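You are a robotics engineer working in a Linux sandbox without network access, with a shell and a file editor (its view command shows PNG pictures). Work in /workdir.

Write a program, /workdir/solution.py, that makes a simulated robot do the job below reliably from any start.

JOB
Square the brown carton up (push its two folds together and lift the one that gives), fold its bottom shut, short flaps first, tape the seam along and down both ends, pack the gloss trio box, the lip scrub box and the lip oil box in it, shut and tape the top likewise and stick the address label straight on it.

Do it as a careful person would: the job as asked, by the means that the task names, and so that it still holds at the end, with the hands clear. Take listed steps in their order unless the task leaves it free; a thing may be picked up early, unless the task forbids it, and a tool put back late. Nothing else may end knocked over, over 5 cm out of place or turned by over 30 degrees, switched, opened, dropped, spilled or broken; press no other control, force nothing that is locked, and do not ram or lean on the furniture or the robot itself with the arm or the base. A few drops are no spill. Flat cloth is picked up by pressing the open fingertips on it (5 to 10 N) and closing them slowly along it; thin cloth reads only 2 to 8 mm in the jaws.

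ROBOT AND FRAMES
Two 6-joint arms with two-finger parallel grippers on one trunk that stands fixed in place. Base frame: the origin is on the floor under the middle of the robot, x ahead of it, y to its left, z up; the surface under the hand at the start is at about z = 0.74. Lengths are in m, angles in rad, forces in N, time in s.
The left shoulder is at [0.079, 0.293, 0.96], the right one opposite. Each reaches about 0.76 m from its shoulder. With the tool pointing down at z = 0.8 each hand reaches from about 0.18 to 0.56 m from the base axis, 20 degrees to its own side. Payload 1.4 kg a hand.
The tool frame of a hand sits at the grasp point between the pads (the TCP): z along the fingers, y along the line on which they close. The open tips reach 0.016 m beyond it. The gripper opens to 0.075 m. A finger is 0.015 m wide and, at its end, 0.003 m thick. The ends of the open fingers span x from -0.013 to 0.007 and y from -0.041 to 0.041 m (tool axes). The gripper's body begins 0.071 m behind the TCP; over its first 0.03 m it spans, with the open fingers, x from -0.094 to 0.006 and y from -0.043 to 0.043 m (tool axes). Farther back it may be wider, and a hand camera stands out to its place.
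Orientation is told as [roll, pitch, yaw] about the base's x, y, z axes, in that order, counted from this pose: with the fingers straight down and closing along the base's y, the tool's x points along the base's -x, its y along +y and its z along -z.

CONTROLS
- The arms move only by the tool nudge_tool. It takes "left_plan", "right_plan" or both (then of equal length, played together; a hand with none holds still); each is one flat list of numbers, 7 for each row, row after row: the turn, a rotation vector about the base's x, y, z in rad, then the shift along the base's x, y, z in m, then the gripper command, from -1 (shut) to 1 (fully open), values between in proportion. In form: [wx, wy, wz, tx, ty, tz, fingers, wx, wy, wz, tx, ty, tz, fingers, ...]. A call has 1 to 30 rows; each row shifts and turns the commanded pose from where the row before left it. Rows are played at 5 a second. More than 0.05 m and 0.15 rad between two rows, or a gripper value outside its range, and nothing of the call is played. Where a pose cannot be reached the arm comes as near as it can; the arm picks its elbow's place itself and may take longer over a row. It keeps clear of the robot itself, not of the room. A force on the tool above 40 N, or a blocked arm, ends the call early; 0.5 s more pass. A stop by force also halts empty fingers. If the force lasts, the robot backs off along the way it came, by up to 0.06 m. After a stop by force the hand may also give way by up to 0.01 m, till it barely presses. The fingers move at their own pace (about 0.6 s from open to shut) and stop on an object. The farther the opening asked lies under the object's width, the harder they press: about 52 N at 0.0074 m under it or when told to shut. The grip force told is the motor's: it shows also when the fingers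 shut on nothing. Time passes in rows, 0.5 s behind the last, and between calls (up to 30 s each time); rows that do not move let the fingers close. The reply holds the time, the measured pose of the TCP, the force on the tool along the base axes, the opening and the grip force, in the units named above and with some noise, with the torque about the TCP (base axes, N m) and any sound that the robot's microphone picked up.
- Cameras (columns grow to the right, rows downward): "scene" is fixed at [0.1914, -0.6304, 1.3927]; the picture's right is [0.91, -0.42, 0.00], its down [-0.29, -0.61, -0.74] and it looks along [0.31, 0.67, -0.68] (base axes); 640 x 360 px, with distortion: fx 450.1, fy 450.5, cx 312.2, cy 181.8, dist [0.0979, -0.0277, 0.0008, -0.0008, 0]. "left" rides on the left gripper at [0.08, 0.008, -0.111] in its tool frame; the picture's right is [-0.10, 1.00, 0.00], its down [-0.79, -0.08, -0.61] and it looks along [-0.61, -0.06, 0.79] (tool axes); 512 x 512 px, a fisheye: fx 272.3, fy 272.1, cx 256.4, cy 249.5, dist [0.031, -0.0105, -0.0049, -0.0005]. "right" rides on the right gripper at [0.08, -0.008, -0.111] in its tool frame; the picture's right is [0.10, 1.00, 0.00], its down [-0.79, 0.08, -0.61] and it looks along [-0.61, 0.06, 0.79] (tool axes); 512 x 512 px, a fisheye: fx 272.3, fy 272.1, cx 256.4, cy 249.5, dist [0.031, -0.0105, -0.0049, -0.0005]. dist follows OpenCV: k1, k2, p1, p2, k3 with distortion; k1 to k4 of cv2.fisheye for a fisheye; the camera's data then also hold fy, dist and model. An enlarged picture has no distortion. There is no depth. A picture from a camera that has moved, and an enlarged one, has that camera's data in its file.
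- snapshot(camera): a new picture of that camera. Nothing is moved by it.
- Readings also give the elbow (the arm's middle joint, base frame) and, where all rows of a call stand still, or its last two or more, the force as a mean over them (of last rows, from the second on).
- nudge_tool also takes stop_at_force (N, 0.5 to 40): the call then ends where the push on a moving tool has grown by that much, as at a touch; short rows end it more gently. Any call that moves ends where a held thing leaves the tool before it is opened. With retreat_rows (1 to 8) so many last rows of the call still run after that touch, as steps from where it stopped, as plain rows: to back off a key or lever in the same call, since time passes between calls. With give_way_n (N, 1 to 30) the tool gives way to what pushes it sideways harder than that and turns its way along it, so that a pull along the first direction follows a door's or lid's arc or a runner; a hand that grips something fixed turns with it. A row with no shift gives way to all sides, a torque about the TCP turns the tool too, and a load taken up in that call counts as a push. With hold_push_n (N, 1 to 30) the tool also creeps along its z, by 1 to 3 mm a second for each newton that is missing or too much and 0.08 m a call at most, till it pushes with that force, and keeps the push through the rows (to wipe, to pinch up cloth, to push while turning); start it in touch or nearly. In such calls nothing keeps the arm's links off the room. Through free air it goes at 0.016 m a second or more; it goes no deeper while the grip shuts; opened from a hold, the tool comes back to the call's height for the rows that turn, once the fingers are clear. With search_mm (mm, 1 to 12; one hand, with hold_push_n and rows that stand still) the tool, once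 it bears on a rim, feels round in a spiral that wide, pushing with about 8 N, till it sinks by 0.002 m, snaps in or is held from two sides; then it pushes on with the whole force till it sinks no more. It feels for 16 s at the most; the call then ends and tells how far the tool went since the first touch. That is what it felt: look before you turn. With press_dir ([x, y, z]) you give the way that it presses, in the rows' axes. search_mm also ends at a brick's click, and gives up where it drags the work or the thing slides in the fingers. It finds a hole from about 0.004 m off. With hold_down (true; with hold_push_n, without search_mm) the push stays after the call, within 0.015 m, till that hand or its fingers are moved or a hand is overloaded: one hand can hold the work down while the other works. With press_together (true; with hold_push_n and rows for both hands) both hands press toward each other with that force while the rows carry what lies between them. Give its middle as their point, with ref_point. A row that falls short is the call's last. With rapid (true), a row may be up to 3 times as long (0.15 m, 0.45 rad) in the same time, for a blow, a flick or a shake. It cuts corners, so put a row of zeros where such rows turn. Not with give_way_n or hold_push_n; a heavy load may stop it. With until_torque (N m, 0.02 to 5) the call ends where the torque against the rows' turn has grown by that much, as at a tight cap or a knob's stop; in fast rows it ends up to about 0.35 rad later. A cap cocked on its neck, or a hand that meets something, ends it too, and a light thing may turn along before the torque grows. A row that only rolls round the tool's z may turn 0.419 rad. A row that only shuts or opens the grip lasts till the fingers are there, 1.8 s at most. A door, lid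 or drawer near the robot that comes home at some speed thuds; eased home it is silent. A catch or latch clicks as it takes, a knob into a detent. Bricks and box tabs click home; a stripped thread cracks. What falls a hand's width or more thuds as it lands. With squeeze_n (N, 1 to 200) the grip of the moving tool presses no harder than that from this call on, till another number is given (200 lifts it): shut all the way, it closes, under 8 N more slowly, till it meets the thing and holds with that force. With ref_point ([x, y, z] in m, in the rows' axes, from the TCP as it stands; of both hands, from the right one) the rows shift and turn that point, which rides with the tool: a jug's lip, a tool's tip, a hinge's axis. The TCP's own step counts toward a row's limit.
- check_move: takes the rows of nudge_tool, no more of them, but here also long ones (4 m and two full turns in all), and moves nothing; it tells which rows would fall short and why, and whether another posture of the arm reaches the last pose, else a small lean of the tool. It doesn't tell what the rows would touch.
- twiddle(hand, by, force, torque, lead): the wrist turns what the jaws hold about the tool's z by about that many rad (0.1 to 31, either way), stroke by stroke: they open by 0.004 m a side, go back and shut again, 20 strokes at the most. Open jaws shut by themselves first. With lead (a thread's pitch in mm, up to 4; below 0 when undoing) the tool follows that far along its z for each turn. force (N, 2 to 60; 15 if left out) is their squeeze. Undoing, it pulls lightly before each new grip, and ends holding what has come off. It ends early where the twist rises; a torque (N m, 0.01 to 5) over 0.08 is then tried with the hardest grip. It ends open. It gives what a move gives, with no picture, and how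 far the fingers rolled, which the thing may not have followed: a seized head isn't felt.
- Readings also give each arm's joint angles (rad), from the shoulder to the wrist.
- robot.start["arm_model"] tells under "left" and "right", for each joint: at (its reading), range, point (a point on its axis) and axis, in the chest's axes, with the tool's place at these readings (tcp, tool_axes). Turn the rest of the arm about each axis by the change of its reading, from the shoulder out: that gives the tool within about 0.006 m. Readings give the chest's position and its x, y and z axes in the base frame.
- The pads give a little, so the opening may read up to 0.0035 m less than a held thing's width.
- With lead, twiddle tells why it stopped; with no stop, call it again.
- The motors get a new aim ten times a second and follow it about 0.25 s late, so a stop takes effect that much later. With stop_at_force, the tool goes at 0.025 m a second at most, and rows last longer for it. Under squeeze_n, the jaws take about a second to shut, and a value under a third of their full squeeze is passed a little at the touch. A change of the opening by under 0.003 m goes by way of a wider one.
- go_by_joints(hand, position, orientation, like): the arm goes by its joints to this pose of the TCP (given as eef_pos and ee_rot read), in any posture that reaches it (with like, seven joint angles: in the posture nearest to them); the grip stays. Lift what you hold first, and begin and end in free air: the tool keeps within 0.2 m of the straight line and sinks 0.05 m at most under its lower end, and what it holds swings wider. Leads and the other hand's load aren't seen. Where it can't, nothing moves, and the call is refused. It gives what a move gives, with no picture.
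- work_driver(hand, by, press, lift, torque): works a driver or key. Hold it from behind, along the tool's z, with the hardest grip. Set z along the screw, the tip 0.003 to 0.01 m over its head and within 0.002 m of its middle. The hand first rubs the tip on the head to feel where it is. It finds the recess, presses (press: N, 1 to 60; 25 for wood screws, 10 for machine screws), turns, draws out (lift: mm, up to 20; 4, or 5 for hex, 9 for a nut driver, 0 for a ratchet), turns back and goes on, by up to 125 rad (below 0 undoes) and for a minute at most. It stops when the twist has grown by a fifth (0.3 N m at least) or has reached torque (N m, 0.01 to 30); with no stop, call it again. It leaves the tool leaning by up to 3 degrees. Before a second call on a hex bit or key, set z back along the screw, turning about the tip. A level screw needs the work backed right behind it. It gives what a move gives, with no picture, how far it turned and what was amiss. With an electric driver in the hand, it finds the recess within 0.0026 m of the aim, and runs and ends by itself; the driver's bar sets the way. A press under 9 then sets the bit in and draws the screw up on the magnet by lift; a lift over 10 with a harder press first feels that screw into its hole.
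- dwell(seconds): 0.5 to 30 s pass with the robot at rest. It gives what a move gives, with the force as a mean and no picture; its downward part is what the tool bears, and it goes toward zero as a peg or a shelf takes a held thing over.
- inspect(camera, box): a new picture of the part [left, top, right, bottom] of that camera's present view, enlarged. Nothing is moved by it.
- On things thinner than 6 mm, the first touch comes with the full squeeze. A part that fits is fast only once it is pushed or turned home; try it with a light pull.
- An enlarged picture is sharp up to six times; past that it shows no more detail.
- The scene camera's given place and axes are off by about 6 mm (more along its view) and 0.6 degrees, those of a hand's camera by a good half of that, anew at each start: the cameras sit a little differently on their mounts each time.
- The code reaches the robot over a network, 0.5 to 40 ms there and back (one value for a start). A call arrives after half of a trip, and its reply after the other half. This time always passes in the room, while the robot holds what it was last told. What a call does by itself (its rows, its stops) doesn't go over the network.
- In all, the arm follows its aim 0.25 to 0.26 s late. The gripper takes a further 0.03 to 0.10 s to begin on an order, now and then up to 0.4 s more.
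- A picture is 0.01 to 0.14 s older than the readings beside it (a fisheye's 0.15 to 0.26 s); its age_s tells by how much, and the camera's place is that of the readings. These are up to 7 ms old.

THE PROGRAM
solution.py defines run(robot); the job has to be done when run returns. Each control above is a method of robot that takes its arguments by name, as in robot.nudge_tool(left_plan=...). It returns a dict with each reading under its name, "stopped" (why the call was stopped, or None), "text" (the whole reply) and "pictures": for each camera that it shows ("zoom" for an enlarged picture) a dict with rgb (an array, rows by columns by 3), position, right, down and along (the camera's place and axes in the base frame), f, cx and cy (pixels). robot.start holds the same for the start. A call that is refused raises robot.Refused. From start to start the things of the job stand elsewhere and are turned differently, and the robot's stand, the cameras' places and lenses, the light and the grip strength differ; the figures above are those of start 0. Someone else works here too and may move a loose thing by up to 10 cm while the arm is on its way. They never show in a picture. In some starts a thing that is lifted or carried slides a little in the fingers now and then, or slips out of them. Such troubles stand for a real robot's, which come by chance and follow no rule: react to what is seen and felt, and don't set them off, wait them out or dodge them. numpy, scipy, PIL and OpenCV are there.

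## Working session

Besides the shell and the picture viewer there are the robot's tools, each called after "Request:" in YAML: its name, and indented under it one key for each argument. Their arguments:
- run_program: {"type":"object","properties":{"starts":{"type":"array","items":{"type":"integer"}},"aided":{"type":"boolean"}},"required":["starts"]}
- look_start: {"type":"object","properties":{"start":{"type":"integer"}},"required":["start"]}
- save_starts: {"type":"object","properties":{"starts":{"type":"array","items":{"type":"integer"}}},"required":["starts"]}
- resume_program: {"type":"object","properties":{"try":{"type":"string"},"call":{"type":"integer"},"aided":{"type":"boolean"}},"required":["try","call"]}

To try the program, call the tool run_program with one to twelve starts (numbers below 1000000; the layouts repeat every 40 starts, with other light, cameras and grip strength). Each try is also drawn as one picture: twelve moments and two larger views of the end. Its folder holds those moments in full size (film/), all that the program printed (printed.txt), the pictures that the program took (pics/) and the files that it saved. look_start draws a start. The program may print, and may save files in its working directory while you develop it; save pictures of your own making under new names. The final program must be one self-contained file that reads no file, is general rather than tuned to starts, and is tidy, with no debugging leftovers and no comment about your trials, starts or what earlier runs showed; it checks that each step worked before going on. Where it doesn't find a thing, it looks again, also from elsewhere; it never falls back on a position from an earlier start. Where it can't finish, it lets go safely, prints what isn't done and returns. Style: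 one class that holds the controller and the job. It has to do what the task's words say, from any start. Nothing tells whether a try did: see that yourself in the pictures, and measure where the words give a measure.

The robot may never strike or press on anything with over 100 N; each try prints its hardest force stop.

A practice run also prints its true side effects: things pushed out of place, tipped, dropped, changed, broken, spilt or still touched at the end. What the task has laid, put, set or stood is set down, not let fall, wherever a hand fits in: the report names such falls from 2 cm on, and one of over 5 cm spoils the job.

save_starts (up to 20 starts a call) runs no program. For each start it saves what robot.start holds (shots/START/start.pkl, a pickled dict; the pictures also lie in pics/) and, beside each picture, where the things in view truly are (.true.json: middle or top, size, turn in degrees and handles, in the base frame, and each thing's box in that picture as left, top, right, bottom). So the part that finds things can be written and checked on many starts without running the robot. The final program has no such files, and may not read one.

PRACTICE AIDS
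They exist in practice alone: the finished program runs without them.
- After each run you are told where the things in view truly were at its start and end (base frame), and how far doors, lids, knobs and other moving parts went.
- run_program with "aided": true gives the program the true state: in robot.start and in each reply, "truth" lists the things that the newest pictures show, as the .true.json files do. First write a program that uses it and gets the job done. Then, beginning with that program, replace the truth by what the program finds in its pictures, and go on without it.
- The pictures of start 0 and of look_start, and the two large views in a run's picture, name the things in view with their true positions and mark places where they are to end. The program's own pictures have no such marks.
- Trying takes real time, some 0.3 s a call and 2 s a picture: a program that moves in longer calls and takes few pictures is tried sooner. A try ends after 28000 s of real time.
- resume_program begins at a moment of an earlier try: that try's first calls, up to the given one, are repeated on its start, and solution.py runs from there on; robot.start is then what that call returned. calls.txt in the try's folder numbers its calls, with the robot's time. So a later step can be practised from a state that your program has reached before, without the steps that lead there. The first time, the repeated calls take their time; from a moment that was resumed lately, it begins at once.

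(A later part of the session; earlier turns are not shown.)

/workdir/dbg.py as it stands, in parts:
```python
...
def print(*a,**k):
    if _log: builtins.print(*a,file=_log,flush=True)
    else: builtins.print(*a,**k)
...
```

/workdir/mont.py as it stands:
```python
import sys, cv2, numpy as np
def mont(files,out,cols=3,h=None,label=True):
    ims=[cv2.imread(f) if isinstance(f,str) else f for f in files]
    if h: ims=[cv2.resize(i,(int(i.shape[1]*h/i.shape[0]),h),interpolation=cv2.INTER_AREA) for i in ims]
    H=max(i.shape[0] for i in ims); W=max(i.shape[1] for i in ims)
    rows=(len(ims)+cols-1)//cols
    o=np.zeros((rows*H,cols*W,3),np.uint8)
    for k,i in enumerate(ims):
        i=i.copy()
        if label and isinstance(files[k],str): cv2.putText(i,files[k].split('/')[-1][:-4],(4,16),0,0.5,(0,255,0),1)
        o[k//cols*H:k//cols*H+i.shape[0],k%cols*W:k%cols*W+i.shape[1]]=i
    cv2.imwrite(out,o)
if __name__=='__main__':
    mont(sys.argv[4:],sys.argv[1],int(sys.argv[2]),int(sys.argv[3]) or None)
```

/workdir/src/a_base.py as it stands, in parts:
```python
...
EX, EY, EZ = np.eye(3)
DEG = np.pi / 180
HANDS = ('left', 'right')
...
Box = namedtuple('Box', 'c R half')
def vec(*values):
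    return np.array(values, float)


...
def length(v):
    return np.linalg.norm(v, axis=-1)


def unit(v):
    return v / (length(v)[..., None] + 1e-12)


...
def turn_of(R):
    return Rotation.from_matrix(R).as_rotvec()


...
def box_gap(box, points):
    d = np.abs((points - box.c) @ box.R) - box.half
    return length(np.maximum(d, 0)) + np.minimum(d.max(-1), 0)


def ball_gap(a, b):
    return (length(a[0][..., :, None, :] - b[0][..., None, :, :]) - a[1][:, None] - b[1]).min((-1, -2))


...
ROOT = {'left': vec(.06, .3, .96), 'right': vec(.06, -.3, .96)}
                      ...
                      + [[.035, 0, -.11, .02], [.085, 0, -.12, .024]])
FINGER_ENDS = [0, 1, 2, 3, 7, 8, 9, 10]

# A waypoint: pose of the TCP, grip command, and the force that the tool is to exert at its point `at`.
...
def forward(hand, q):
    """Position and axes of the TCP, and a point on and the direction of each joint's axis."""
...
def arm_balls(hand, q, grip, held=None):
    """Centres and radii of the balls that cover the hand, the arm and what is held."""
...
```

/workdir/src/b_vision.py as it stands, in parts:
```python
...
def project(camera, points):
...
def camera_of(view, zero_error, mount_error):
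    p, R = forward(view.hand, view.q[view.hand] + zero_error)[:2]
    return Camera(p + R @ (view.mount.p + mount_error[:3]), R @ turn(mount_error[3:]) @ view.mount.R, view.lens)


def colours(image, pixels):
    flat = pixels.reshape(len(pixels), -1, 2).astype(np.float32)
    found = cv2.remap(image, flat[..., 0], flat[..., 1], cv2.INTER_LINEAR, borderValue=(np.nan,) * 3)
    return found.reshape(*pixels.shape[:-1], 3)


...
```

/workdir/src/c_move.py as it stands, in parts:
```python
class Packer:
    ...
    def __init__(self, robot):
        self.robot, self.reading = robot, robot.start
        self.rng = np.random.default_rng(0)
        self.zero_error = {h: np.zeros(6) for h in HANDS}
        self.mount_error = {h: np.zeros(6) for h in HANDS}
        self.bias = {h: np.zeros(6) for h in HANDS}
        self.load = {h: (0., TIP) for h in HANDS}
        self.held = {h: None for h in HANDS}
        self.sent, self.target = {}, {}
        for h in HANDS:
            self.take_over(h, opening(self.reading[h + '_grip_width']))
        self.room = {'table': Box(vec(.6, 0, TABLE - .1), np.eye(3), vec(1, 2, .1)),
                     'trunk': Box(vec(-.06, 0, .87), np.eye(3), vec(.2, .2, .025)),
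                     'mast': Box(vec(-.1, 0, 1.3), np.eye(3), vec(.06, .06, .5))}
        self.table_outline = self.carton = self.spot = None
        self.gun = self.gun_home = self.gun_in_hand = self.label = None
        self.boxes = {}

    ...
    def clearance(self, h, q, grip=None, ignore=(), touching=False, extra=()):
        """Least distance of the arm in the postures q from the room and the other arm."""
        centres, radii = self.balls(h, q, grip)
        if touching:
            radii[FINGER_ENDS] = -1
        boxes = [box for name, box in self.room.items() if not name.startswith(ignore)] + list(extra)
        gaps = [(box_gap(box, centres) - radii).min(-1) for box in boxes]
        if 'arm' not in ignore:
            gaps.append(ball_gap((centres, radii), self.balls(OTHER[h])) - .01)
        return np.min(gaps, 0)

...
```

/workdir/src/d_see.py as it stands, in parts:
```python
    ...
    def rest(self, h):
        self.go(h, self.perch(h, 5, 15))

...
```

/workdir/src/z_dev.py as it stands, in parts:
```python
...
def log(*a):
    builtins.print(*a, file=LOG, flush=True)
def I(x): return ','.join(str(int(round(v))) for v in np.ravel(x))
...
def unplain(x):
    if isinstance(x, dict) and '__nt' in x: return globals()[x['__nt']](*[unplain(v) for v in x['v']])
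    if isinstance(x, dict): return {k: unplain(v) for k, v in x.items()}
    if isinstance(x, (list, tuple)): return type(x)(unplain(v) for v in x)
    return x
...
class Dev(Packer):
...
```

Request:
run_program:
  starts: [9,13]
  aided: true

```text
start 9: the program crashed; ended at 41 s after 20 calls; force stops 0; side effects: none; picture: runs/044_start9/film.png
truly, at the start (base frame, m): brown carton middle [0.405, -0.193, 0.742], turned -106.0 degrees; gloss trio box middle [0.393, 0.04, 0.753], turned -165.0 degrees; brown carton inside top [0.362, -0.181, 0.823], turned -106.0 degrees; lip scrub box middle [0.708, 0.058, 0.76], turned -84.0 degrees; lip oil box middle [0.542, 0.107, 0.756], turned -148.0 degrees; address label middle [0.63, -0.117, 0.815], turned -135.0 degrees; brown carton back bottom flap middle [0.273, -0.322, 0.751], turned to 0.0 degrees (shut 90.0, open 0.0); brown carton front bottom flap middle [0.317, -0.168, 0.742], turned to 0.0 degrees (shut 90.0, open 0.0); brown carton left bottom flap middle [0.329, -0.14, 0.748], turned to 0.0 degrees (shut 90.0, open 0.0); brown carton back wall middle [0.361, -0.347, 0.751], turned to 178.0 degrees (shut 90.0, open 0.0); brown carton left wall middle [0.413, -0.164, 0.748], turned to 2.0 degrees (shut 90.0, open 0.0); brown carton back top flap middle [0.449, -0.372, 0.751], turned to 0.0 degrees (shut 90.0, open 0.0); brown carton front top flap middle [0.493, -0.218, 0.742], turned to 0.0 degrees (shut 90.0, open 0.0); brown carton left top flap middle [0.497, -0.188, 0.748], turned to 0.0 degrees (shut 90.0, open 0.0); label feeder middle [0.648, -0.136, 0.777], turned -135.0 degrees; carton leaflet middle [0.554, -0.551, 0.873], turned -134.0 degrees
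truly, at the end (base frame, m): brown carton middle [0.405, -0.193, 0.742], turned -106.0 degrees; gloss trio box middle [0.393, 0.04, 0.753], turned -165.0 degrees; brown carton inside top [0.362, -0.181, 0.823], turned -106.0 degrees; lip scrub box middle [0.708, 0.058, 0.76], turned -84.0 degrees; lip oil box middle [0.542, 0.107, 0.756], turned -148.0 degrees; address label middle [0.63, -0.117, 0.815], turned -135.0 degrees; brown carton back bottom flap middle [0.273, -0.322, 0.751], turned to 0.0 degrees (shut 90.0, open 0.0); brown carton front bottom flap middle [0.317, -0.168, 0.742], turned to 0.0 degrees (shut 90.0, open 0.0); brown carton back wall middle [0.361, -0.347, 0.751], turned to 178.0 degrees (shut 90.0, open 0.0); brown carton left bottom flap middle [0.329, -0.14, 0.748], turned to 0.0 degrees (shut 90.0, open 0.0); brown carton left wall middle [0.413, -0.164, 0.748], turned to 2.0 degrees (shut 90.0, open 0.0); brown carton back top flap middle [0.449, -0.372, 0.751], turned to 0.0 degrees (shut 90.0, open 0.0); brown carton front top flap middle [0.493, -0.218, 0.742], turned to 0.0 degrees (shut 90.0, open 0.0); brown carton left top flap middle [0.497, -0.188, 0.748], turned to 0.0 degrees (shut 90.0, open 0.0); red tape gun middle [0.047, -0.55, 0.769], turned -29.0 degrees
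truly, parts that move: brown carton back bottom flap turns from 90 (shut) to 0 (open) degrees: 0 at the start, 0 to 0 on the way, 0 at the end; brown carton front bottom flap turns from 90 (shut) to 0 (open) degrees: 0 at the start, 0 to 0 on the way, 0 at the end; brown carton left bottom flap turns from 90 (shut) to 0 (open) degrees: 0 at the start, 0 to 0 on the way, 0 at the end; brown carton back wall turns from 90 (shut) to 0 (open) degrees: 178 at the start, 178 to 178 on the way, 178 at the end; brown carton left wall turns from 90 (shut) to 0 (open) degrees: 2 at the start, 2 to 2 on the way, 2 at the end; brown carton back top flap turns from 90 (shut) to 0 (open) degrees: 0 at the start, 0 to 0 on the way, 0 at the end; brown carton front top flap turns from 90 (shut) to 0 (open) degrees: 0 at the start, 0 to 0 on the way, 0 at the end; brown carton left top flap turns from 90 (shut) to 0 (open) degrees: 0 at the start, 0 to 0 on the way, 0 at the end
Traceback (most recent call last):
  File "solution.py", line 576, in run
    try: s.go(h, way)
         ~~~~^^^^^^^^
  File "solution.py", line 460, in go
    self.play(targets + targets[-1:])
    ~~~~~~~~~^^^^^^^^^^^^^^^^^^^^^^^^
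  File "solution.py", line 557, in play
    try: super().play(targets)
         ~~~~~~~~~~~~^^^^^^^^^
  File "solution.py", line 349, in play
    raise Trouble(f"a move was stopped ({self.reading['stopped'] or 'out of reach'})")
<run_path>.Trouble: a move was stopped (out of reach)

During handling of the above exception, another exception occurred:

Traceback (most recent call last):
  File "solution.py", line 577, in run
    except Trouble: s.go(h, way)
                    ~~~~^^^^^^^^
  File "solution.py", line 460, in go
    self.play(targets + targets[-1:])
    ~~~~~~~~~^^^^^^^^^^^^^^^^^^^^^^^^
  File "solution.py", line 557, in play
    try: super().play(targets)
         ~~~~~~~~~~~~^^^^^^^^^
  File "solution.py", line 349, in play
    raise Trouble(f"a move was stopped ({self.reading['stopped'] or 'out of reach'})")
<run_path>.Trouble: a move was stopped (out of reach)

start 13: the program crashed; ended at 41 s after 20 calls; force stops 0; side effects: none; picture: runs/044_start13/film.png
truly, at the start (base frame, m): brown carton middle [0.342, -0.084, 0.742], turned -121.0 degrees; gloss trio box middle [0.215, 0.161, 0.753], turned 165.0 degrees; brown carton inside top [0.303, -0.061, 0.823], turned -121.0 degrees; lip scrub box middle [0.456, 0.367, 0.76], turned -174.0 degrees; lip oil box middle [0.311, 0.344, 0.756], turned 140.0 degrees; address label middle [0.489, 0.168, 0.815], turned -117.0 degrees; brown carton left bottom flap middle [0.282, -0.013, 0.748], turned to 0.0 degrees (shut 90.0, open 0.0); brown carton front bottom flap middle [0.263, -0.037, 0.742], turned to 0.0 degrees (shut 90.0, open 0.0); brown carton left wall middle [0.357, -0.058, 0.748], turned to 2.0 degrees (shut 90.0, open 0.0); label feeder middle [0.513,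 0.156, 0.777], turned -117.0 degrees; brown carton back bottom flap middle [0.181, -0.174, 0.751], turned to 0.0 degrees (shut 90.0, open 0.0); brown carton left top flap middle [0.432, -0.103, 0.748], turned to 0.0 degrees (shut 90.0, open 0.0); brown carton front top flap middle [0.42, -0.131, 0.742], turned to 0.0 degrees (shut 90.0, open 0.0); brown carton back wall middle [0.26, -0.221, 0.751], turned to 178.0 degrees (shut 90.0, open 0.0); brown carton back top flap middle [0.338, -0.268, 0.751], turned to 0.0 degrees (shut 90.0, open 0.0); brown carton right top flap middle [0.319, -0.292, 0.745], turned to -0.0 degrees (shut 90.0, open 0.0)
truly, at the end (base frame, m): brown carton middle [0.342, -0.084, 0.742], turned -121.0 degrees; gloss trio box middle [0.215, 0.161, 0.753], turned 165.0 degrees; brown carton inside top [0.303, -0.061, 0.823], turned -121.0 degrees; lip scrub box middle [0.456, 0.367, 0.76], turned -174.0 degrees; lip oil box middle [0.311, 0.344, 0.756], turned 140.0 degrees; address label middle [0.489, 0.168, 0.815], turned -117.0 degrees; red tape gun middle [0.335, -0.475, 0.769], turned -4.0 degrees; brown carton right top flap middle [0.319, -0.292, 0.745], turned to -0.0 degrees (shut 90.0, open 0.0); brown carton back wall middle [0.26, -0.221, 0.751], turned to 178.0 degrees (shut 90.0, open 0.0); brown carton back bottom flap middle [0.181, -0.174, 0.751], turned to 0.0 degrees (shut 90.0, open 0.0); brown carton back top flap middle [0.338, -0.268, 0.751], turned to 0.0 degrees (shut 90.0, open 0.0); label feeder middle [0.513, 0.156, 0.777], turned -117.0 degrees; brown carton left bottom flap middle [0.282, -0.013, 0.748], turned to 0.0 degrees (shut 90.0, open 0.0)
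truly, parts that move: brown carton left bottom flap turns from 90 (shut) to 0 (open) degrees: 0 at the start, 0 to 0 on the way, 0 at the end; brown carton front bottom flap turns from 90 (shut) to 0 (open) degrees: 0 at the start, 0 to 0 on the way, 0 at the end; brown carton left wall turns from 90 (shut) to 0 (open) degrees: 2 at the start, 2 to 2 on the way, 2 at the end; brown carton back bottom flap turns from 90 (shut) to 0 (open) degrees: 0 at the start, 0 to 0 on the way, 0 at the end; brown carton left top flap turns from 90 (shut) to 0 (open) degrees: 0 at the start, 0 to 0 on the way, 0 at the end; brown carton front top flap turns from 90 (shut) to 0 (open) degrees: 0 at the start, 0 to 0 on the way, 0 at the end; brown carton back wall turns from 90 (shut) to 0 (open) degrees: 178 at the start, 178 to 178 on the way, 178 at the end; brown carton back top flap turns from 90 (shut) to 0 (open) degrees: 0 at the start, 0 to 0 on the way, 0 at the end
Traceback (most recent call last):
  File "solution.py", line 576, in run
    try: s.go(h, way)
         ~~~~^^^^^^^^
  File "solution.py", line 460, in go
    self.play(targets + targets[-1:])
    ~~~~~~~~~^^^^^^^^^^^^^^^^^^^^^^^^
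  File "solution.py", line 557, in play
    try: super().play(targets)
         ~~~~~~~~~~~~^^^^^^^^^
  File "solution.py", line 349, in play
    raise Trouble(f"a move was stopped ({self.reading['stopped'] or 'out of reach'})")
<run_path>.Trouble: a move was stopped (out of reach)

During handling of the above exception, another exception occurred:

Traceback (most recent call last):
  File "solution.py", line 577, in run
    except Trouble: s.go(h, way)
                    ~~~~^^^^^^^^
  File "solution.py", line 460, in go
    self.play(targets + targets[-1:])
    ~~~~~~~~~^^^^^^^^^^^^^^^^^^^^^^^^
  File "solution.py", line 557, in play
    try: super().play(targets)
         ~~~~~~~~~~~~^^^^^^^^^
  File "solution.py", line 349, in play
    raise Trouble(f"a move was stopped ({self.reading['stopped'] or 'out of reach'})")
<run_path>.Trouble: a move was stopped (out of reach)
```

```bash
cd /workdir; grep -A6 STOP runs/044*/log.txt | cut -c1-900; tail -qn1 runs/044*/log.txt
```

```text
runs/044_start13/log.txt:STOP run:576 time_s: 40.1
runs/044_start13/log.txt-left_eef_pos: [0.3125, 0.3428, 1.0211]
runs/044_start13/log.txt-left_ee_rot: [0.003, -0.389, 0.15]
runs/044_start13/log.txt-left_force: [1.9, 0.7, 3.0]
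runs/044_start13/log.txt-left_moment: [0.03, 0.06, 0.0]
runs/044_start13/log.txt-left_grip_width: 0.0749
runs/044_start13/log.txt-left_grasp_force: 0.0
--
runs/044_start13/log.txt:STOP run:577 time_s: 40.8
runs/044_start13/log.txt-left_eef_pos: [0.3125, 0.3428, 1.0211]
runs/044_start13/log.txt-left_ee_rot: [0.003, -0.389, 0.15]
runs/044_start13/log.txt-left_force: [0.7, 1.1, 0.7]
runs/044_start13/log.txt-left_moment: [0.03, 0.09, 0.04]
runs/044_start13/log.txt-left_grip_width: 0.0749
runs/044_start13/log.txt-left_grasp_force: 0.0
--
runs/044_start9/log.txt:STOP run:576 time_s: 40.0
runs/044_start9/log.txt-left_eef_pos: [0.315, 0.3422, 1.0201]
runs/044_start9/log.txt-left_ee_rot: [-0.005, -0.384, 0.178]
runs/044_start9/log.txt-left_force: [3.2, 0.6, 2.5]
runs/044_start9/log.txt-left_moment: [-0.01, 0.07, 0.02]
runs/044_start9/log.txt-left_grip_width: 0.0751
runs/044_start9/log.txt-left_grasp_force: 0.1
--
runs/044_start9/log.txt:STOP run:577 time_s: 40.8
runs/044_start9/log.txt-left_eef_pos: [0.3149, 0.3422, 1.0201]
runs/044_start9/log.txt-left_ee_rot: [-0.005, -0.384, 0.178]
runs/044_start9/log.txt-left_force: [2.8, 0.5, 2.0]
runs/044_start9/log.txt-left_moment: [0.06, 0.08, -0.02]
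runs/044_start9/log.txt-left_grip_width: 0.0751
runs/044_start9/log.txt-left_grasp_force: 0.1
{'right': ['-87,8,137,63,78,-29', '-116,12,155,64,75,-26', '-125,14,161,65,74,-25']} {'left': '10,-14,108,64,90,1', 'right': '-77,6,131,63,79,-30'}
{'right': ['78,-48,157,66,135,-36']} {'left': '10,-13,107,64,90,-1', 'right': '78,-44,153,67,137,-38'}
```

```bash
cd /workdir; grep -v "^left_\|^right_" runs/044_start9/log.txt | cut -c1-600;  grep -v "^left_\|^right_" runs/044_start13/log.txt | cut -c1-600; tail -4 runs/044_start9/calls.txt
```

```text
['address label', 'brown carton', 'brown carton back bottom flap', 'brown carton back top flap', 'brown carton back wall', 'brown carton front bottom flap', 'brown carton front top flap', 'brown carton inside', 'brown carton left bottom flap', 'brown carton left top flap', 'brown carton left wall', 'carton leaflet', 'gloss trio box', 'label feeder', 'lip oil box', 'lip scrub box', 'red tape gun']
right 67,26,113,69,132,-51 0,1,2
STOP run:576 time_s: 40.0
right hand out of reach, approached as far as the arm can: row 12 (row 12: the arm would meet the robot'
{'right': ['68,17,116,69,137,-51', '74,-9,126,65,151,-50', '77,-38,149,66,139,-40', '78,-48,157,66,135,-36']} {'left': '10,-13,107,64,90,-1', 'right': '77,-44,153,67,137,-38'}
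STOP run:577 time_s: 40.8
right hand out of reach, approached as far as the arm can: row 1 (row 1: the arm would meet the robo
{'right': ['78,-48,157,66,135,-36']} {'left': '10,-13,107,64,90,-1', 'right': '78,-44,153,67,137,-38'}
['address label', 'brown carton', 'brown carton back bottom flap', 'brown carton back top flap', 'brown carton back wall', 'brown carton front bottom flap', 'brown carton front top flap', 'brown carton inside', 'brown carton left bottom flap', 'brown carton left top flap', 'brown carton left wall', 'brown carton right top flap', 'brown carton right wall', 'gloss trio box', 'label feeder', 'lip oil box', 'lip scrub box', 'red tape gun']
right 59,40,92,69,110,-31 1,1,0
STOP run:576 time_s: 40.1
right hand out of reach, approached as far as the arm can: row 30 (row 30: the arm would meet the robot
{'right': ['50,34,91,68,107,-32', '22,17,91,65,97,-33', '-5,-1,91,61,88,-35', '-34,-3,104,61,82,-33', '-64,3,123,62,80,-31', '-95,8,142,63,77,-28', '-121,13,158,65,74,-25', '-125,14,161,65,74,-25']} {'left': '10,-14,108,64,90,1', 'right': '-77,6,131,63,79,-30'}
STOP run:577 time_s: 40.8
right hand out of reach, approached as far as the arm can: row 1 (row 1: the arm would meet the robo
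{'right': ['-87,8,137,63,78,-29', '-116,12,155,64,75,-26', '-125,14,161,65,74,-25']} {'left': '10,-14,108,64,90,1', 'right': '-77,6,131,63,79,-30'}
17 36.7 s nudge_tool
18 36.7 s snapshot
19 40.0 s nudge_tool
20 40.8 s nudge_tool
```

```bash
cd /workdir; cat > src/x_probe.py <<'E'
def run(robot):
    global LOG
    LOG = open('log.txt', 'w'); s = Dev(robot)
    s.rest('left'); s.rest('right'); out = []
    def probe(h, q):
        p, R = s.sent[h]; q0 = s.target[h].q; rows = []
        for t in np.linspace(0, 1, 21)[1:]:
            p1, R1 = forward(h, q0 + (q - q0) * t)[:2]; rows += [*map(float, turn_of(R1 @ R.T)), *map(float, p1 - p), 1.]; p, R = p1, R1
        return robot.check_move(**{h + '_plan': rows})['text'], q0
    for q in ([-125,14,161,65,74,-25], [78,-48,157,66,135,-36], [-100,20,110,50,90,0], [-100,20,140,20,90,0], [-100,10,140,30,90,0], [-100,-10,140,50,90,0], [-130,40,90,50,90,0]):
        log(q, probe('right', vec(*q) * DEG)[0][:900])
    t0 = time.time()
    while time.time() - t0 < 150:
        h = HANDS[len(out) % 4 > 0]; k = 1 if h == 'left' else -1
        q = s.rng.uniform((-95, -60, 30, -40, 30, -110), (120, 80, 170, 85, 150, 110)) * DEG; q[0] *= k
        p, R = forward(h, q)[:2]
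        if R[2, 2] > -.3 or not .74 < p[2] < 1.15 or s.clearance(h, q, 1, ('trunk', 'mast')) < 0: continue
        out.append((h, q, *probe(h, q)))
    pickle.dump(out, open('probe.pkl', 'wb')); log(len(out))
E
cat src/a_base.py src/b_vision.py src/c_move.py src/d_see.py src/z_dev.py src/x_probe.py > solution.py
```

```text
(no output)
```

Request:
run_program:
  starts: [9]

```text
start 9: the program ran to its end; ended at 32 s after 639 calls; force stops 0; side effects: none; picture: runs/045_start9/film.png
truly, at the start (base frame, m): brown carton middle [0.405, -0.193, 0.742], turned -106.0 degrees; gloss trio box middle [0.393, 0.04, 0.753], turned -165.0 degrees; brown carton inside top [0.362, -0.181, 0.823], turned -106.0 degrees; lip scrub box middle [0.708, 0.058, 0.76], turned -84.0 degrees; lip oil box middle [0.542, 0.107, 0.756], turned -148.0 degrees; address label middle [0.63, -0.117, 0.815], turned -135.0 degrees; brown carton back bottom flap middle [0.273, -0.322, 0.751], turned to 0.0 degrees (shut 90.0, open 0.0); brown carton front bottom flap middle [0.317, -0.168, 0.742], turned to 0.0 degrees (shut 90.0, open 0.0); brown carton left bottom flap middle [0.329, -0.14, 0.748], turned to 0.0 degrees (shut 90.0, open 0.0); brown carton back wall middle [0.361, -0.347, 0.751], turned to 178.0 degrees (shut 90.0, open 0.0); brown carton left wall middle [0.413, -0.164, 0.748], turned to 2.0 degrees (shut 90.0, open 0.0); brown carton back top flap middle [0.449, -0.372, 0.751], turned to 0.0 degrees (shut 90.0, open 0.0); brown carton front top flap middle [0.493, -0.218, 0.742], turned to 0.0 degrees (shut 90.0, open 0.0); brown carton left top flap middle [0.497, -0.188, 0.748], turned to 0.0 degrees (shut 90.0, open 0.0); label feeder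 middle [0.648, -0.136, 0.777], turned -135.0 degrees; carton leaflet middle [0.554, -0.551, 0.873], turned -134.0 degrees
truly, at the end (base frame, m): brown carton middle [0.405, -0.193, 0.742], turned -106.0 degrees; gloss trio box middle [0.393, 0.04, 0.753], turned -165.0 degrees; brown carton inside top [0.362, -0.181, 0.823], turned -106.0 degrees; lip scrub box middle [0.708, 0.058, 0.76], turned -84.0 degrees; lip oil box middle [0.542, 0.107, 0.756], turned -148.0 degrees; address label middle [0.63, -0.117, 0.815], turned -135.0 degrees; brown carton back bottom flap middle [0.273, -0.322, 0.751], turned to 0.0 degrees (shut 90.0, open 0.0); brown carton back wall middle [0.361, -0.347, 0.751], turned to 178.0 degrees (shut 90.0, open 0.0); brown carton back top flap middle [0.449, -0.372, 0.751], turned to 0.0 degrees (shut 90.0, open 0.0); brown carton front bottom flap middle [0.317, -0.168, 0.742], turned to 0.0 degrees (shut 90.0, open 0.0); brown carton left bottom flap middle [0.329, -0.14, 0.748], turned to 0.0 degrees (shut 90.0, open 0.0); brown carton left wall middle [0.413, -0.164, 0.748], turned to 2.0 degrees (shut 90.0, open 0.0); brown carton front top flap middle [0.493, -0.218, 0.742], turned to 0.0 degrees (shut 90.0, open 0.0); brown carton left top flap middle [0.497, -0.188, 0.748], turned to 0.0 degrees (shut 90.0, open 0.0); carton leaflet middle [0.554, -0.551, 0.873], turned -134.0 degrees; red tape gun middle [0.047, -0.55, 0.769], turned -29.0 degrees
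truly, parts that move: brown carton back bottom flap turns from 90 (shut) to 0 (open) degrees: 0 at the start, 0 to 0 on the way, 0 at the end; brown carton front bottom flap turns from 90 (shut) to 0 (open) degrees: 0 at the start, 0 to 0 on the way, 0 at the end; brown carton left bottom flap turns from 90 (shut) to 0 (open) degrees: 0 at the start, 0 to 0 on the way, 0 at the end; brown carton back wall turns from 90 (shut) to 0 (open) degrees: 178 at the start, 178 to 178 on the way, 178 at the end; brown carton left wall turns from 90 (shut) to 0 (open) degrees: 2 at the start, 2 to 2 on the way, 2 at the end; brown carton back top flap turns from 90 (shut) to 0 (open) degrees: 0 at the start, 0 to 0 on the way, 0 at the end; brown carton front top flap turns from 90 (shut) to 0 (open) degrees: 0 at the start, 0 to 0 on the way, 0 at the end; brown carton left top flap turns from 90 (shut) to 0 (open) degrees: 0 at the start, 0 to 0 on the way, 0 at the end
```

```bash
cd /workdir; cat runs/045*/log.txt | cut -c1-700
```

```text
[-125, 14, 161, 65, 74, -25] right hand would fall short: row 11, 12, 13, 14, 15, 16, 17, 18, 19 (row 11: the arm would meet the robot's body; short by 0.013 m and 0.07 rad; no clear posture reaches the last pose from here)
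[78, -48, 157, 66, 135, -36] right hand would fall short: row 18, 19, 20 (row 18: the arm would meet the robot's body; short by 0.004 m and 0.105 rad; no clear posture reaches the last pose from here; it does with the tool turned by [-0.052, 0.244, -0.087] rad about the base axes)
[-100, 20, 110, 50, 90, 0] every row is in reach
[-100, 20, 140, 20, 90, 0] every row is in reach
[-100, 10, 140, 30, 90, 0] every row is in reach
[-100, -10, 140, 50, 90, 0] right hand would fall short: row 20 (row 20: the arm would meet the robot's body; short by 0.016 m and 0.087 rad; no clear posture reaches the last pose from here; it does with the tool turned by [0.209, 0.157, 0.0] rad about the base axes)
[-130, 40, 90, 50, 90, 0] every row is in reach
630
```

```bash
cd /workdir; cat > nv.py <<'E'
"""dev helpers on the new sources"""
import sys,os,glob,pickle,json,re
exec(compile(''.join(open('/workdir/src/'+f).read() for f in sorted(os.listdir('/workdir/src')) if f[0] in 'abcdez' and f.endswith('.py')),'ALL','exec'))
from mont import mont
def load(f):
    f=f[:-4] if f.endswith(('.png','.pkl')) else f
    d=unplain(pickle.load(open(f+'.pkl','rb'))); d['rgb']=cv2.imread(f+'.png')[:,:,::-1].copy(); d['view']=d['view']._replace(image=np.log(d['rgb'].astype(np.float32)+8)); d['name']=f; return d
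E
python3 - <<'E'
from nv import *
out=pickle.load(open('runs/045_start9/probe.pkl','rb')); ok=[];bad=[]
import collections; why=collections.Counter()
for h,q,t,q0 in out:
    m=re.search(r'\(row (\d+): ([^;]*);',t); n=21
    if m: n=int(m[1]); why[m[2]]+=1; bad.append((h,q0+(q-q0)*n/20,m[2]))
    ok+=[(h,q0+(q-q0)*k/20) for k in range(1,n)]
print(why,len(ok))
def rel(h,q):
    C,r=arm_balls(h,q,1); return C*vec(1,-1 if h=='right' else 1,1),r
for h,q,w in bad:
    C,r=rel(h,q); C,r=C[:-10],r[:-10]; d=length((C-vec(.06,.3,.96))[:,:2])-r; i=d.argmin()
    g=box_gap(Box(vec(-.06, 0, .87), np.eye(3), vec(.2, .2, .025)),C)-r; j=g.argmin()
    print(h[0],I(q/DEG),w[-12:],'axis',i,I(d[i]*1e3),I(C[i]*1e3),'trunk',j,I(g[j]*1e3),I(C[j]*1e3))
E
```

```text
Counter({"the arm would meet the robot's body": 156, 'the arm would meet the other arm': 1}) 11725
r -21,-6,135,77,101,17 robot's body axis 27 36 120,294,1054 trunk 2 110 158,313,922
l -68,33,113,-15,111,-85 robot's body axis 25 372 212,-74,968 trunk 2 6 154,-169,851
r 13,-2,146,42,70,-40 robot's body axis 27 84 161,339,927 trunk 1 20 166,211,843
r -75,4,146,59,130,-66 robot's body axis 6 95 22,400,904 trunk 6 188 22,400,904
r -50,-3,137,77,90,31 robot's body axis 7 42 80,342,910 trunk 0 120 154,325,889
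r -68,2,133,56,74,38 robot's body axis 27 131 191,383,1016 trunk 27 201 191,383,1016
r 35,35,116,55,50,-26 robot's body axis 27 151 210,211,911 trunk 0 12 155,79,837
l 73,38,123,74,123,-60 robot's body axis 6 137 145,422,879 trunk 0 181 200,376,878
r 30,9,136,59,122,9 robot's body axis 27 62 138,264,993 trunk 4 60 193,248,877
l 29,8,137,47,66,76 robot's body axis 13 151 180,410,878 trunk 14 191 223,392,884
r -35,2,139,63,112,-29 robot's body axis 4 91 128,377,915 trunk 4 166 128,377,915
r 35,42,110,72,84,-21 robot's body axis 0 154 163,179,829 trunk 0 23 163,179,829
r 60,16,127,62,98,-65 robot's body axis 0 142 171,203,854 trunk 16 -11 138,104,902
r 73,-14,157,22,135,-8 robot's body axis 27 47 120,262,933 trunk 22 -3 155,165,897
r -71,2,148,39,121,-62 robot's body axis 5 129 44,440,869 trunk 4 226 29,438,879
l 52,-1,151,28,120,-80 robot's body axis 6 148 195,386,857 trunk 4 165 218,359,873
r -39,9,140,36,125,-11 robot's body axis 27 89 110,402,954 trunk 27 186 110,402,954
l -41,3,152,-11,78,-27 robot's body axis 27 160 163,147,854 trunk 27 -1 163,147,854
r -91,-4,140,72,60,-93 robot's body axis 4 71 85,379,931 trunk 0 158 107,363,884
r -48,-8,152,64,128,-78 robot's body axis 16 64 93,376,916 trunk 16 159 93,376,916
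r -62,-9,140,74,113,-15 robot's body axis 27 44 39,364,1066 trunk 0 163 45,368,905
l 68,-5,141,57,61,-73 robot's body axis 4 108 65,419,911 trunk 27 178 191,393,926
r 94,12,82,70,70,36 robot's body axis 27 239 -45,59,1142 trunk 7 108 -19,-27,1008
r 23,-28,143,70,119,-3 robot's body axis 27 6 77,324,1044 trunk 6 81 183,267,943
l -20,29,151,-1,143,-92 robot's body axis 16 173 213,186,787 trunk 4 26 173,128,828
r 37,32,113,76,79,-10 robot's body axis 27 150 207,207,1007 trunk 0 2 147,156,867
r -61,-38,138,62,87,9 robot's body axis 27 9 91,311,1030 trunk 27 151 91,311,1030
l -62,-27,152,59,84,93 robot's body axis 13 66 107,238,914 trunk 6 2 147,152,907
r 78,50,110,-30,147,-86 robot's body axis 27 342 240,-18,920 trunk 25 -26 146,-109,876
r 67,32,99,64,55,-63 robot's body axis 27 268 235,66,913 trunk 1 -30 97,13,873
r -23,6,139,65,108,-27 robot's body axis 0 72 106,362,870 trunk 5 136 154,347,900
r 42,-48,141,80,50,71 robot's body axis 25 47 120,248,1114 trunk 7 90 -1,170,990
r 35,1,134,57,80,-41 robot's body axis 27 114 198,297,982 trunk 0 2 147,201,863
r -28,48,109,84,101,-18 robot's body axis 0 114 160,364,861 trunk 0 160 160,364,861
r -35,-19,164,-6,89,-8 robot's body axis 27 81 135,374,867 trunk 27 150 135,374,867
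r 5,-9,137,69,117,23 robot's body axis 27 36 113,271,1018 trunk 4 97 191,293,918
r 62,-1,141,1,78,63 robot's body axis 25 229 182,70,1019 trunk 0 10 155,-76,899
l 41,-35,137,66,78,-3 robot's body axis 27 -4 72,315,1041 trunk 27 162 72,315,1041
r -73,32,119,68,77,-20 robot's body axis 27 137 75,460,975 trunk 0 209 158,413,846
r 40,-19,139,72,99,58 robot's body axis 7 64 120,266,906 trunk 0 -1 144,193,886
r -63,-12,155,21,45,-13 robot's body axis 27 51 105,360,902 trunk 27 136 105,360,902
r 72,19,144,-32,115,-62 robot's body axis 27 254 256,102,905 trunk 24 15 169,9,931
r -29,-10,136,83,120,90 robot's body axis 11 64 107,360,971 trunk 27 107 211,283,967
r 40,18,127,67,84,-38 robot's body axis 0 104 128,214,865 trunk 3 -5 144,185,885
r -19,-41,165,47,73,102 robot's body axis 14 58 133,324,897 trunk 11 36 155,246,890
r 11,-18,147,63,102,-25 robot's body axis 27 46 102,356,1023 trunk 6 57 164,263,912
l -60,35,95,42,127,39 robot's body axis 27 299 252,40,893 trunk 7 4 149,-74,845
l -75,18,129,0,65,-51 robot's body axis 27 289 71,-12,862 trunk 27 -41 71,-12,862
r -42,15,132,48,87,3 robot's body axis 27 94 154,372,959 trunk 27 160 154,372,959
r 71,37,83,65,81,34 robot's body axis 27 290 84,-13,1004 trunk 1 -25 111,-96,878
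r 71,0,135,24,42,-25 robot's body axis 27 152 120,135,915 trunk 8 -26 76,-7,877
r 70,-19,141,53,68,9 robot's body axis 27 44 46,234,1011 trunk 7 -21 76,147,879
l -49,-17,143,76,131,-81 robot's body axis 16 82 98,208,967 trunk 14 39 127,162,952
r -10,-33,144,71,104,-61 robot's body axis 4 60 111,351,959 trunk 16 113 173,301,972
r -13,-3,139,75,93,-34 robot's body axis 0 37 100,311,902 trunk 6 88 162,290,932
l -25,-9,166,-12,119,-23 robot's body axis 27 82 106,205,875 trunk 27 -19 106,205,875
r 50,4,137,79,76,-16 robot's body axis 27 42 118,268,1054 trunk 14 10 160,175,915
l 31,-6,137,63,97,23 robot's body axis 27 58 97,374,1014 trunk 7 116 168,318,881
r -73,10,135,54,103,-52 robot's body axis 4 123 70,435,889 trunk 0 223 46,428,842
r 81,1,111,48,33,-65 robot's body axis 25 268 109,4,1118 trunk 27 63 130,16,982
l 19,-3,133,78,119,11 robot's body axis 27 38 119,318,1061 trunk 7 63 179,220,948
r 63,40,93,62,40,47 robot's body axis 27 306 119,-24,1030 trunk 7 -25 76,-33,875
r 28,29,124,53,54,-9 robot's body axis 27 121 183,222,944 trunk 0 15 160,100,841
r 2,-19,139,79,99,23 robot's body axis 27 25 81,256,1058 trunk 1 65 136,270,916
l -26,-28,138,59,79,-12 robot's body axis 27 26 94,264,1019 trunk 7 57 198,217,906
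r 71,24,101,66,108,90 robot's body axis 11 268 154,37,918 trunk 9 9 157,37,895
r 6,-11,137,72,103,19 robot's body axis 27 32 104,265,1041 trunk 4 67 175,259,934
l -62,13,132,57,131,-45 robot's body axis 4 156 61,132,914 trunk 16 -25 131,102,888
r 18,-36,138,58,46,-16 robot's body axis 27 22 101,280,1015 trunk 7 70 192,164,949
r 17,-10,139,76,63,20 robot's body axis 27 56 93,227,1077 trunk 7 28 94,226,916
r 39,6,130,45,71,-11 robot's body axis 27 109 169,224,964 trunk 0 22 167,105,856
r -70,-12,144,72,130,71 robot's body axis 27 73 145,346,943 trunk 27 130 145,346,943
r 46,-34,139,76,69,22 robot's body axis 27 38 19,254,1074 trunk 7 33 74,222,926
l -74,3,115,61,134,-87 robot's body axis 6 238 44,51,998 trunk 16 82 91,41,995
r 21,-16,138,72,94,-1 robot's body axis 27 9 92,293,1049 trunk 1 36 136,240,912
r -11,-29,152,51,106,-56 robot's body axis 4 88 143,356,912 trunk 16 118 207,312,933
r -79,22,132,50,51,-55 robot's body axis 27 124 34,446,879 trunk 0 214 185,414,832
l 101,-7,157,16,118,40 robot's body axis 27 93 -11,394,867 trunk 27 170 -11,394,867
r 48,14,120,55,63,29 robot's body axis 27 170 121,116,1023 trunk 0 -9 131,24,891
r -84,17,135,47,68,75 robot's body axis 13 149 109,453,857 trunk 7 230 171,432,825
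r -102,-2,136,60,100,1 robot's body axis 27 50 39,371,1011 trunk 27 183 39,371,1011
l 35,-3,138,56,96,4 robot's body axis 27 49 117,346,998 trunk 7 136 197,330,860
r 57,-48,152,41,82,-22 robot's body axis 27 42 123,281,962 trunk 0 -1 116,133,899
r -62,2,145,49,64,63 robot's body axis 12 109 156,374,884 trunk 7 144 190,340,849
r 61,-6,144,25,85,-66 robot's body axis 25 190 170,107,1017 trunk 6 -10 142,95,887
r -49,10,129,62,100,31 robot's body axis 27 111 184,353,992 trunk 27 162 184,353,992
l 26,-23,138,75,99,52 robot's body axis 7 59 123,310,917 trunk 7 107 123,310,917
r 53,23,126,72,119,19 robot's body axis 27 97 121,195,1003 trunk 4 6 158,189,879
r -64,-13,141,66,112,35 robot's body axis 27 51 130,327,999 trunk 27 140 130,327,999
r -10,11,136,61,120,21 robot's body axis 27 59 143,297,981 trunk 27 106 143,297,981
l -58,-2,136,33,90,21 robot's body axis 27 122 172,206,953 trunk 11 0 152,94,893
r -38,5,139,67,89,19 robot's body axis 7 56 93,352,873 trunk 0 103 157,307,860
l -1,-41,144,70,133,54 robot's body axis 27 39 105,344,974 trunk 7 43 125,187,943
r 3,-3,142,54,114,-28 robot's body axis 27 87 145,370,1013 trunk 6 113 209,305,885
r 87,-15,142,-5,58,-31 robot's body axis 25 212 75,57,1078 trunk 27 24 105,51,943
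r -31,-51,139,53,76,-5 robot's body axis 27 9 89,316,1018 trunk 27 145 89,316,1018
r 83,44,85,76,42,89 robot's body axis 13 322 13,-31,920 trunk 16 -31 63,-92,882
l -27,-28,154,51,83,80 robot's body axis 13 78 143,263,899 trunk 14 20 149,223,923
r -37,15,130,62,122,54 robot's body axis 27 124 206,328,933 trunk 27 125 206,328,933
r 35,-29,136,78,74,-51 robot's body axis 4 61 94,235,989 trunk 7 45 165,236,917
r 53,23,131,59,125,4 robot's body axis 27 91 143,221,981 trunk 4 19 171,203,856
r -27,-36,140,73,84,-54 robot's body axis 4 54 122,321,971 trunk 3 121 140,317,953
r 73,-5,133,46,78,-21 robot's body axis 27 104 131,194,980 trunk 0 -26 64,92,874
r 49,12,129,57,67,-41 robot's body axis 27 127 196,236,953 trunk 1 -32 112,138,871
l 74,3,145,58,55,63 robot's body axis 13 96 37,405,898 trunk 13 193 37,405,898
r 77,8,143,56,48,53 robot's body axis 13 114 28,178,890 trunk 14 -31 65,149,882
r -11,25,135,47,98,-25 robot's body axis 0 101 162,329,790 trunk 4 115 190,317,835
l 71,-20,142,72,93,-36 robot's body axis 0 48 80,349,900 trunk 0 144 80,349,900
r 50,0,146,45,127,-55 robot's body axis 4 128 194,261,899 trunk 16 28 186,181,883
l -48,-8,138,60,117,68 robot's body axis 11 112 109,186,929 trunk 7 -22 95,178,878
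r 65,21,131,-27,56,-81 robot's body axis 25 308 203,-8,974 trunk 6 4 156,-88,878
l 20,11,158,16,118,-82 robot's body axis 6 112 184,293,809 trunk 4 69 192,258,825
r 77,17,101,74,44,92 robot's body axis 14 263 78,20,995 trunk 16 69 91,-33,982
r 64,64,60,27,49,45 robot's body axis 27 423 164,-135,899 trunk 27 1 164,-135,899
r 45,-18,160,28,121,-80 robot's body axis 25 118 164,192,985 trunk 16 16 173,207,878
r 36,-16,137,57,119,14 robot's body axis 27 44 111,256,1006 trunk 4 62 204,209,930
l 59,-20,138,67,99,-4 robot's body axis 27 15 92,322,1041 trunk 7 161 178,361,910
r -62,-28,146,63,106,53 robot's body axis 11 70 67,382,939 trunk 27 123 165,313,987
r 71,-5,138,60,86,44 robot's body axis 7 103 81,194,869 trunk 1 -28 51,119,875
r 63,31,98,74,96,-6 robot's body axis 27 196 174,112,1020 trunk 2 6 154,63,892
l -3,-18,159,34,100,-91 robot's body axis 6 96 165,273,862 trunk 4 30 164,234,866
r -84,15,128,63,105,94 robot's body axis 7 129 72,434,839 trunk 7 229 72,434,839
r 67,56,52,79,85,92 robot's body axis 13 406 211,-89,902 trunk 7 21 166,-111,849
l 68,21,131,56,133,24 robot's body axis 27 86 96,404,949 trunk 27 187 96,404,949
r -61,-5,138,64,89,10 robot's body axis 27 39 109,340,1024 trunk 0 164 156,368,872
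r 58,7,126,53,87,18 robot's body axis 27 119 96,161,995 trunk 1 -21 127,81,869
r -66,8,149,18,63,75 robot's body axis 13 172 173,445,827 trunk 11 217 201,421,841
r -84,-20,137,76,91,33 robot's body axis 7 56 55,361,918 trunk 7 158 55,361,918
l -35,-22,142,76,69,52 robot's body axis 11 58 130,307,970 trunk 14 58 149,228,965
r 29,14,133,73,112,62 robot's body axis 7 78 143,308,891 trunk 26 42 164,193,952
r 74,-53,164,30,88,-68 robot's body axis 25 72 88,200,1035 trunk 1 -28 120,141,872
r -29,-54,136,69,50,-15 robot's body axis 27 -18 59,294,1034 trunk 0 134 203,224,1017
r 44,2,134,59,99,29 robot's body axis 27 89 93,192,992 trunk 0 7 152,174,843
r -35,21,123,75,120,60 robot's body axis 7 130 110,426,897 trunk 27 138 223,326,953
r -95,-41,137,67,82,-7 robot's body axis 27 -10 50,309,1041 trunk 27 158 50,309,1041
r -8,13,141,54,52,35 robot's body axis 11 108 170,251,890 trunk 7 15 159,208,859
r 65,-37,151,61,118,81 robot's body axis 11 72 122,243,926 trunk 2 12 156,159,908
l 48,-45,151,69,132,71 robot's body axis 26 55 96,367,968 trunk 7 75 167,274,907
r -12,-28,140,71,91,-49 robot's body axis 4 63 133,315,961 trunk 6 104 165,291,963
r -22,-16,149,50,91,-28 robot's body axis 27 54 82,375,977 trunk 4 108 164,318,895
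l 79,3,148,34,136,-47 robot's body axis 27 127 179,393,1007 trunk 4 200 170,410,879
l -56,20,143,-8,43,-17 robot's body axis 27 161 170,151,819 trunk 27 16 170,151,819
r 29,9,132,58,75,-26 robot's body axis 27 92 175,285,979 trunk 0 -2 143,184,858
l -7,6,151,33,124,-80 robot's body axis 6 119 168,226,851 trunk 4 9 161,193,871
l -40,4,135,65,123,66 robot's body axis 11 114 111,184,932 trunk 7 -15 85,179,885
r 16,17,132,53,67,-11 robot's body axis 27 85 166,275,963 trunk 0 24 169,167,844
r 59,-1,146,41,111,-34 robot's body axis 27 98 178,266,979 trunk 6 -4 148,167,861
r -100,-25,144,71,58,23 robot's body axis 27 47 123,333,1068 trunk 7 167 126,371,911
l 82,-1,153,17,113,107 robot's body axis 25 164 87,494,966 trunk 14 246 145,464,881
r -47,-54,159,59,123,-81 robot's body axis 25 46 115,356,1040 trunk 16 163 105,376,935
r -95,21,133,54,125,11 robot's body axis 27 83 44,406,960 trunk 27 192 44,406,960
r 94,42,81,36,142,-78 he other arm axis 27 402 146,-117,1063 trunk 16 2 78,-177,915
r -18,-2,149,33,129,38 robot's body axis 27 77 161,298,891 trunk 27 76 161,298,891
l 39,10,147,58,47,58 robot's body axis 13 88 79,398,893 trunk 14 176 124,394,878
r -49,-11,133,81,86,-41 robot's body axis 0 53 108,334,932 trunk 0 134 108,334,932
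l -20,-10,137,80,96,-71 robot's body axis 1 58 97,245,936 trunk 7 -2 143,194,892
r 49,6,135,71,78,-41 robot's body axis 0 74 77,223,891 trunk 1 8 83,214,902
```

```bash
cd /workdir; cat > t6.py <<'E'
from nv import *
out=pickle.load(open('runs/045_start9/probe.pkl','rb')); ok=[];bad=[]
for h,q,t,q0 in out:
    m=re.search(r'\(row (\d+): ([^;]*);',t); n=21
    if m: n=int(m[1]); bad.append((h,q0+(q-q0)*n/20))
    ok+=[(h,q0+(q-q0)*k/20) for k in range(1,n)]
def feats(L):
    o=[]
    for h,q in L:
        C,r=arm_balls(h,q,1); P=forward(h,q)[2]
        up=P[1]+(P[2]-P[1])*np.linspace(0,1,9)[:,None]
        o.append([ball_gap((C[:28],r[:28]),(up,np.zeros(9))), (box_gap(Box(vec(-.06,0,.87),np.eye(3),vec(.2,.2,.025)),C)-r)[:-5].min(), (box_gap(Box(vec(-.1,0,1.3),np.eye(3),vec(.06,.06,.5)),C)-r).min(), (q[2]+q[3])/DEG/1e3, ball_gap((C[:28],r[:28]),(ROOT[h]+np.outer([-.08,-.04,0],EZ),np.zeros(3)))])
    return np.array(o)
B,O=feats(bad),feats(ok[::2])
for th in (.06,.08,.1,.11,.12,.13,.14): 
    print(th,[((B[:,0]>th)&(B[:,1]>t2)).sum().item() for t2 in (0,.015,.03)],round((O[:,0]<th).mean(),3))
i=np.where((B[:,0]>.09)&(B[:,1]>.02))[0]
for k in i[:40]: print(bad[k][0][0],I(bad[k][1]/DEG),I(B[k]*1e3))
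print(np.histogram(O[:,3]*1e3,range(170,260,10))[0],np.histogram(B[:,3]*1e3,range(170,260,10))[0])
E
python3 t6.py
```

```text
0.06 [72, 55, 41] 0.016
0.08 [56, 42, 31] 0.045
0.1 [41, 29, 23] 0.102
0.11 [36, 25, 20] 0.161
0.12 [30, 20, 15] 0.259
0.13 [26, 16, 12] 0.369
0.14 [21, 13, 9] 0.455
r -75,4,146,59,130,-66 95,188,233,205,96
r -68,2,133,56,74,38 114,201,232,189,138
l 73,38,123,74,123,-60 140,181,262,196,137
l 29,8,137,47,66,76 153,191,232,185,151
r 35,42,110,72,84,-21 109,23,204,182,162
r -71,2,148,39,121,-62 132,226,232,186,130
l 52,-1,151,28,120,-80 142,165,226,179,150
l 68,-5,141,57,61,-73 100,178,208,198,108
r 94,12,82,70,70,36 179,108,-25,153,296
l -20,29,151,-1,143,-92 177,26,202,150,179
r -28,48,109,84,101,-18 91,160,258,194,115
r -35,-19,164,-6,89,-8 102,150,158,159,82
r -73,10,135,54,103,-52 124,223,239,190,124
r 81,1,111,48,33,-65 244,63,5,159,270
l -74,3,115,61,134,-87 217,82,12,175,241
r -79,22,132,50,51,-55 129,214,249,182,124
l 101,-7,157,16,118,40 112,170,201,173,94
r -84,17,135,47,68,75 162,230,244,182,151
r -62,2,145,49,64,63 114,144,232,194,109
r 87,-15,142,-5,58,-31 210,24,5,137,230
r -37,15,130,62,122,54 109,125,239,192,125
l 74,3,145,58,55,63 98,193,232,203,97
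r 50,0,146,45,127,-55 123,28,188,191,129
l 20,11,158,16,118,-82 124,69,232,174,131
r 77,17,101,74,44,92 222,69,-1,175,265
l -3,-18,159,34,100,-91 94,30,196,194,98
r -84,15,128,63,105,94 135,229,243,192,134
r 67,56,52,79,85,92 226,21,136,132,406
r -66,8,149,18,63,75 163,217,238,167,178
r -35,21,123,75,120,60 118,138,244,198,131
l 79,3,148,34,136,-47 111,200,233,182,134
l 82,-1,153,17,113,107 144,246,224,170,164
l 39,10,147,58,47,58 97,176,236,206,88
[1310  556  268  115   27    1    0    0] [17 23 32 24 32  2  0  0]
```

```bash
cd /workdir; cat >> t6.py <<'E'
print('---')
def F(L):
    o=[]
    for h,q in L:
        p,R,P,Z=forward(h,q); pts=[p+R@vec(*x) for x in ((0,0,0),(-.044,0,-.07),(.08,0,-.111),(0,.04,-.03),(0,-.04,-.03),(-.044,0,-.17))]
        ref=[P[1]+(P[2]-P[1])*t for t in (0,.3,.6)]+[ROOT[h]-EZ*.06,ROOT[h]-EZ*.12]
        o.append([length(a-b) for a in pts for b in ref])
    return np.array(o)
keep=(B[:,1]>.035)&(B[:,2]>.03); FB=F([b for b,k in zip(bad,keep) if k]); FO=F(ok[::2])
for j in range(FB.shape[1]):
    th=np.percentile(FB[:,j],97); print(j//5,j%5,round(th,3),round((FO[:,j]<th).mean(),3),end=' | ' if j%5<4 else '\n')
E
python3 t6.py | sed -n '/---/,$p'
```

```text
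---
0 0 0.251 0.348 | 0 1 0.303 0.598 | 0 2 0.366 0.768 | 0 3 0.242 0.16 | 0 4 0.238 0.105
1 0 0.225 0.107 | 1 1 0.253 0.179 | 1 2 0.311 0.592 | 1 3 0.231 0.055 | 1 4 0.257 0.056
2 0 0.231 0.592 | 2 1 0.223 0.657 | 2 2 0.281 0.834 | 2 3 0.268 0.543 | 2 4 0.286 0.32
3 0 0.256 0.377 | 3 1 0.294 0.609 | 3 2 0.358 0.805 | 3 3 0.257 0.197 | 3 4 0.262 0.14
4 0 0.24 0.276 | 4 1 0.288 0.58 | 4 2 0.344 0.758 | 4 3 0.238 0.137 | 4 4 0.237 0.084
5 0 0.245 0.108 | 5 1 0.222 0.091 | 5 2 0.237 0.112 | 5 3 0.272 0.067 | 5 4 0.311 0.066
```

```bash
cd /workdir; python3 - <<'E'
s=open('src/c_move.py').read()
s=s.replace("""        if 'arm' not in ignore:
""","""        gaps.append(length(centres[..., PALM_MIDDLE, :] - ROOT[h] + EZ * .09) - .235)
        if 'arm' not in ignore:
""").replace("vec(.2, .2, .025)),","vec(.212, .212, .035)),").replace("vec(.06, .06, .5))}","vec(.08, .08, .5))}")
open('src/c_move.py','w').write(s)
s=open('src/a_base.py').read()
s=s.replace("FINGER_ENDS = [0, 1, 2, 3, 7, 8, 9, 10]\n","FINGER_ENDS, PALM_MIDDLE = [0, 1, 2, 3, 7, 8, 9, 10], 18\n")
open('src/a_base.py','w').write(s)
E
cat > t7.py <<'E'
from nv import *
ims=[]
X,Y=np.meshgrid(np.arange(1.0,-.25,-.003),np.arange(.85,-.95,-.003),indexing='ij'); P=np.stack([X,Y,0*X+.745],-1)
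for n in (1,3,6,9,13,15,16,21,27,29,33,39):
    acc=np.zeros(P.shape); W=np.zeros(X.shape)
    for f in sorted(glob.glob(f'runs/043_start{n}/0*.pkl'))[:10]:
        d=load(f); v=d['view']; cam=camera_of(v,np.zeros(6),np.zeros(6)); px=project(cam,P); c=colours(d['rgb'].astype(np.float32),px)
        ok=np.isfinite(c[...,0])&(length(px-vec(256,250))<285)&((px[...,1]<205)|((np.abs(px[...,0]-256)>185)&(px[...,1]<380)))
        w=ok*(-unit(P-cam.p)[...,2])**8; m=w>W; acc[m]=c[m]; W[m]=w[m]
    im=np.ascontiguousarray(acc[...,::-1].astype(np.uint8))
    for x in np.arange(0,1,.2): im[int((1-x)/.003),::5]=(255,255,0)
    for y in np.arange(-.8,.81,.2): im[::5,int((.85-y)/.003)]=(255,255,0) if abs(y)>.01 else (0,0,255)
    cv2.putText(im,str(n),(5,25),0,1,(0,255,0),2); ims.append(im)
mont(ims,'v/m.png',3)
E
python3 t7.py
```

```text
(no output)
```

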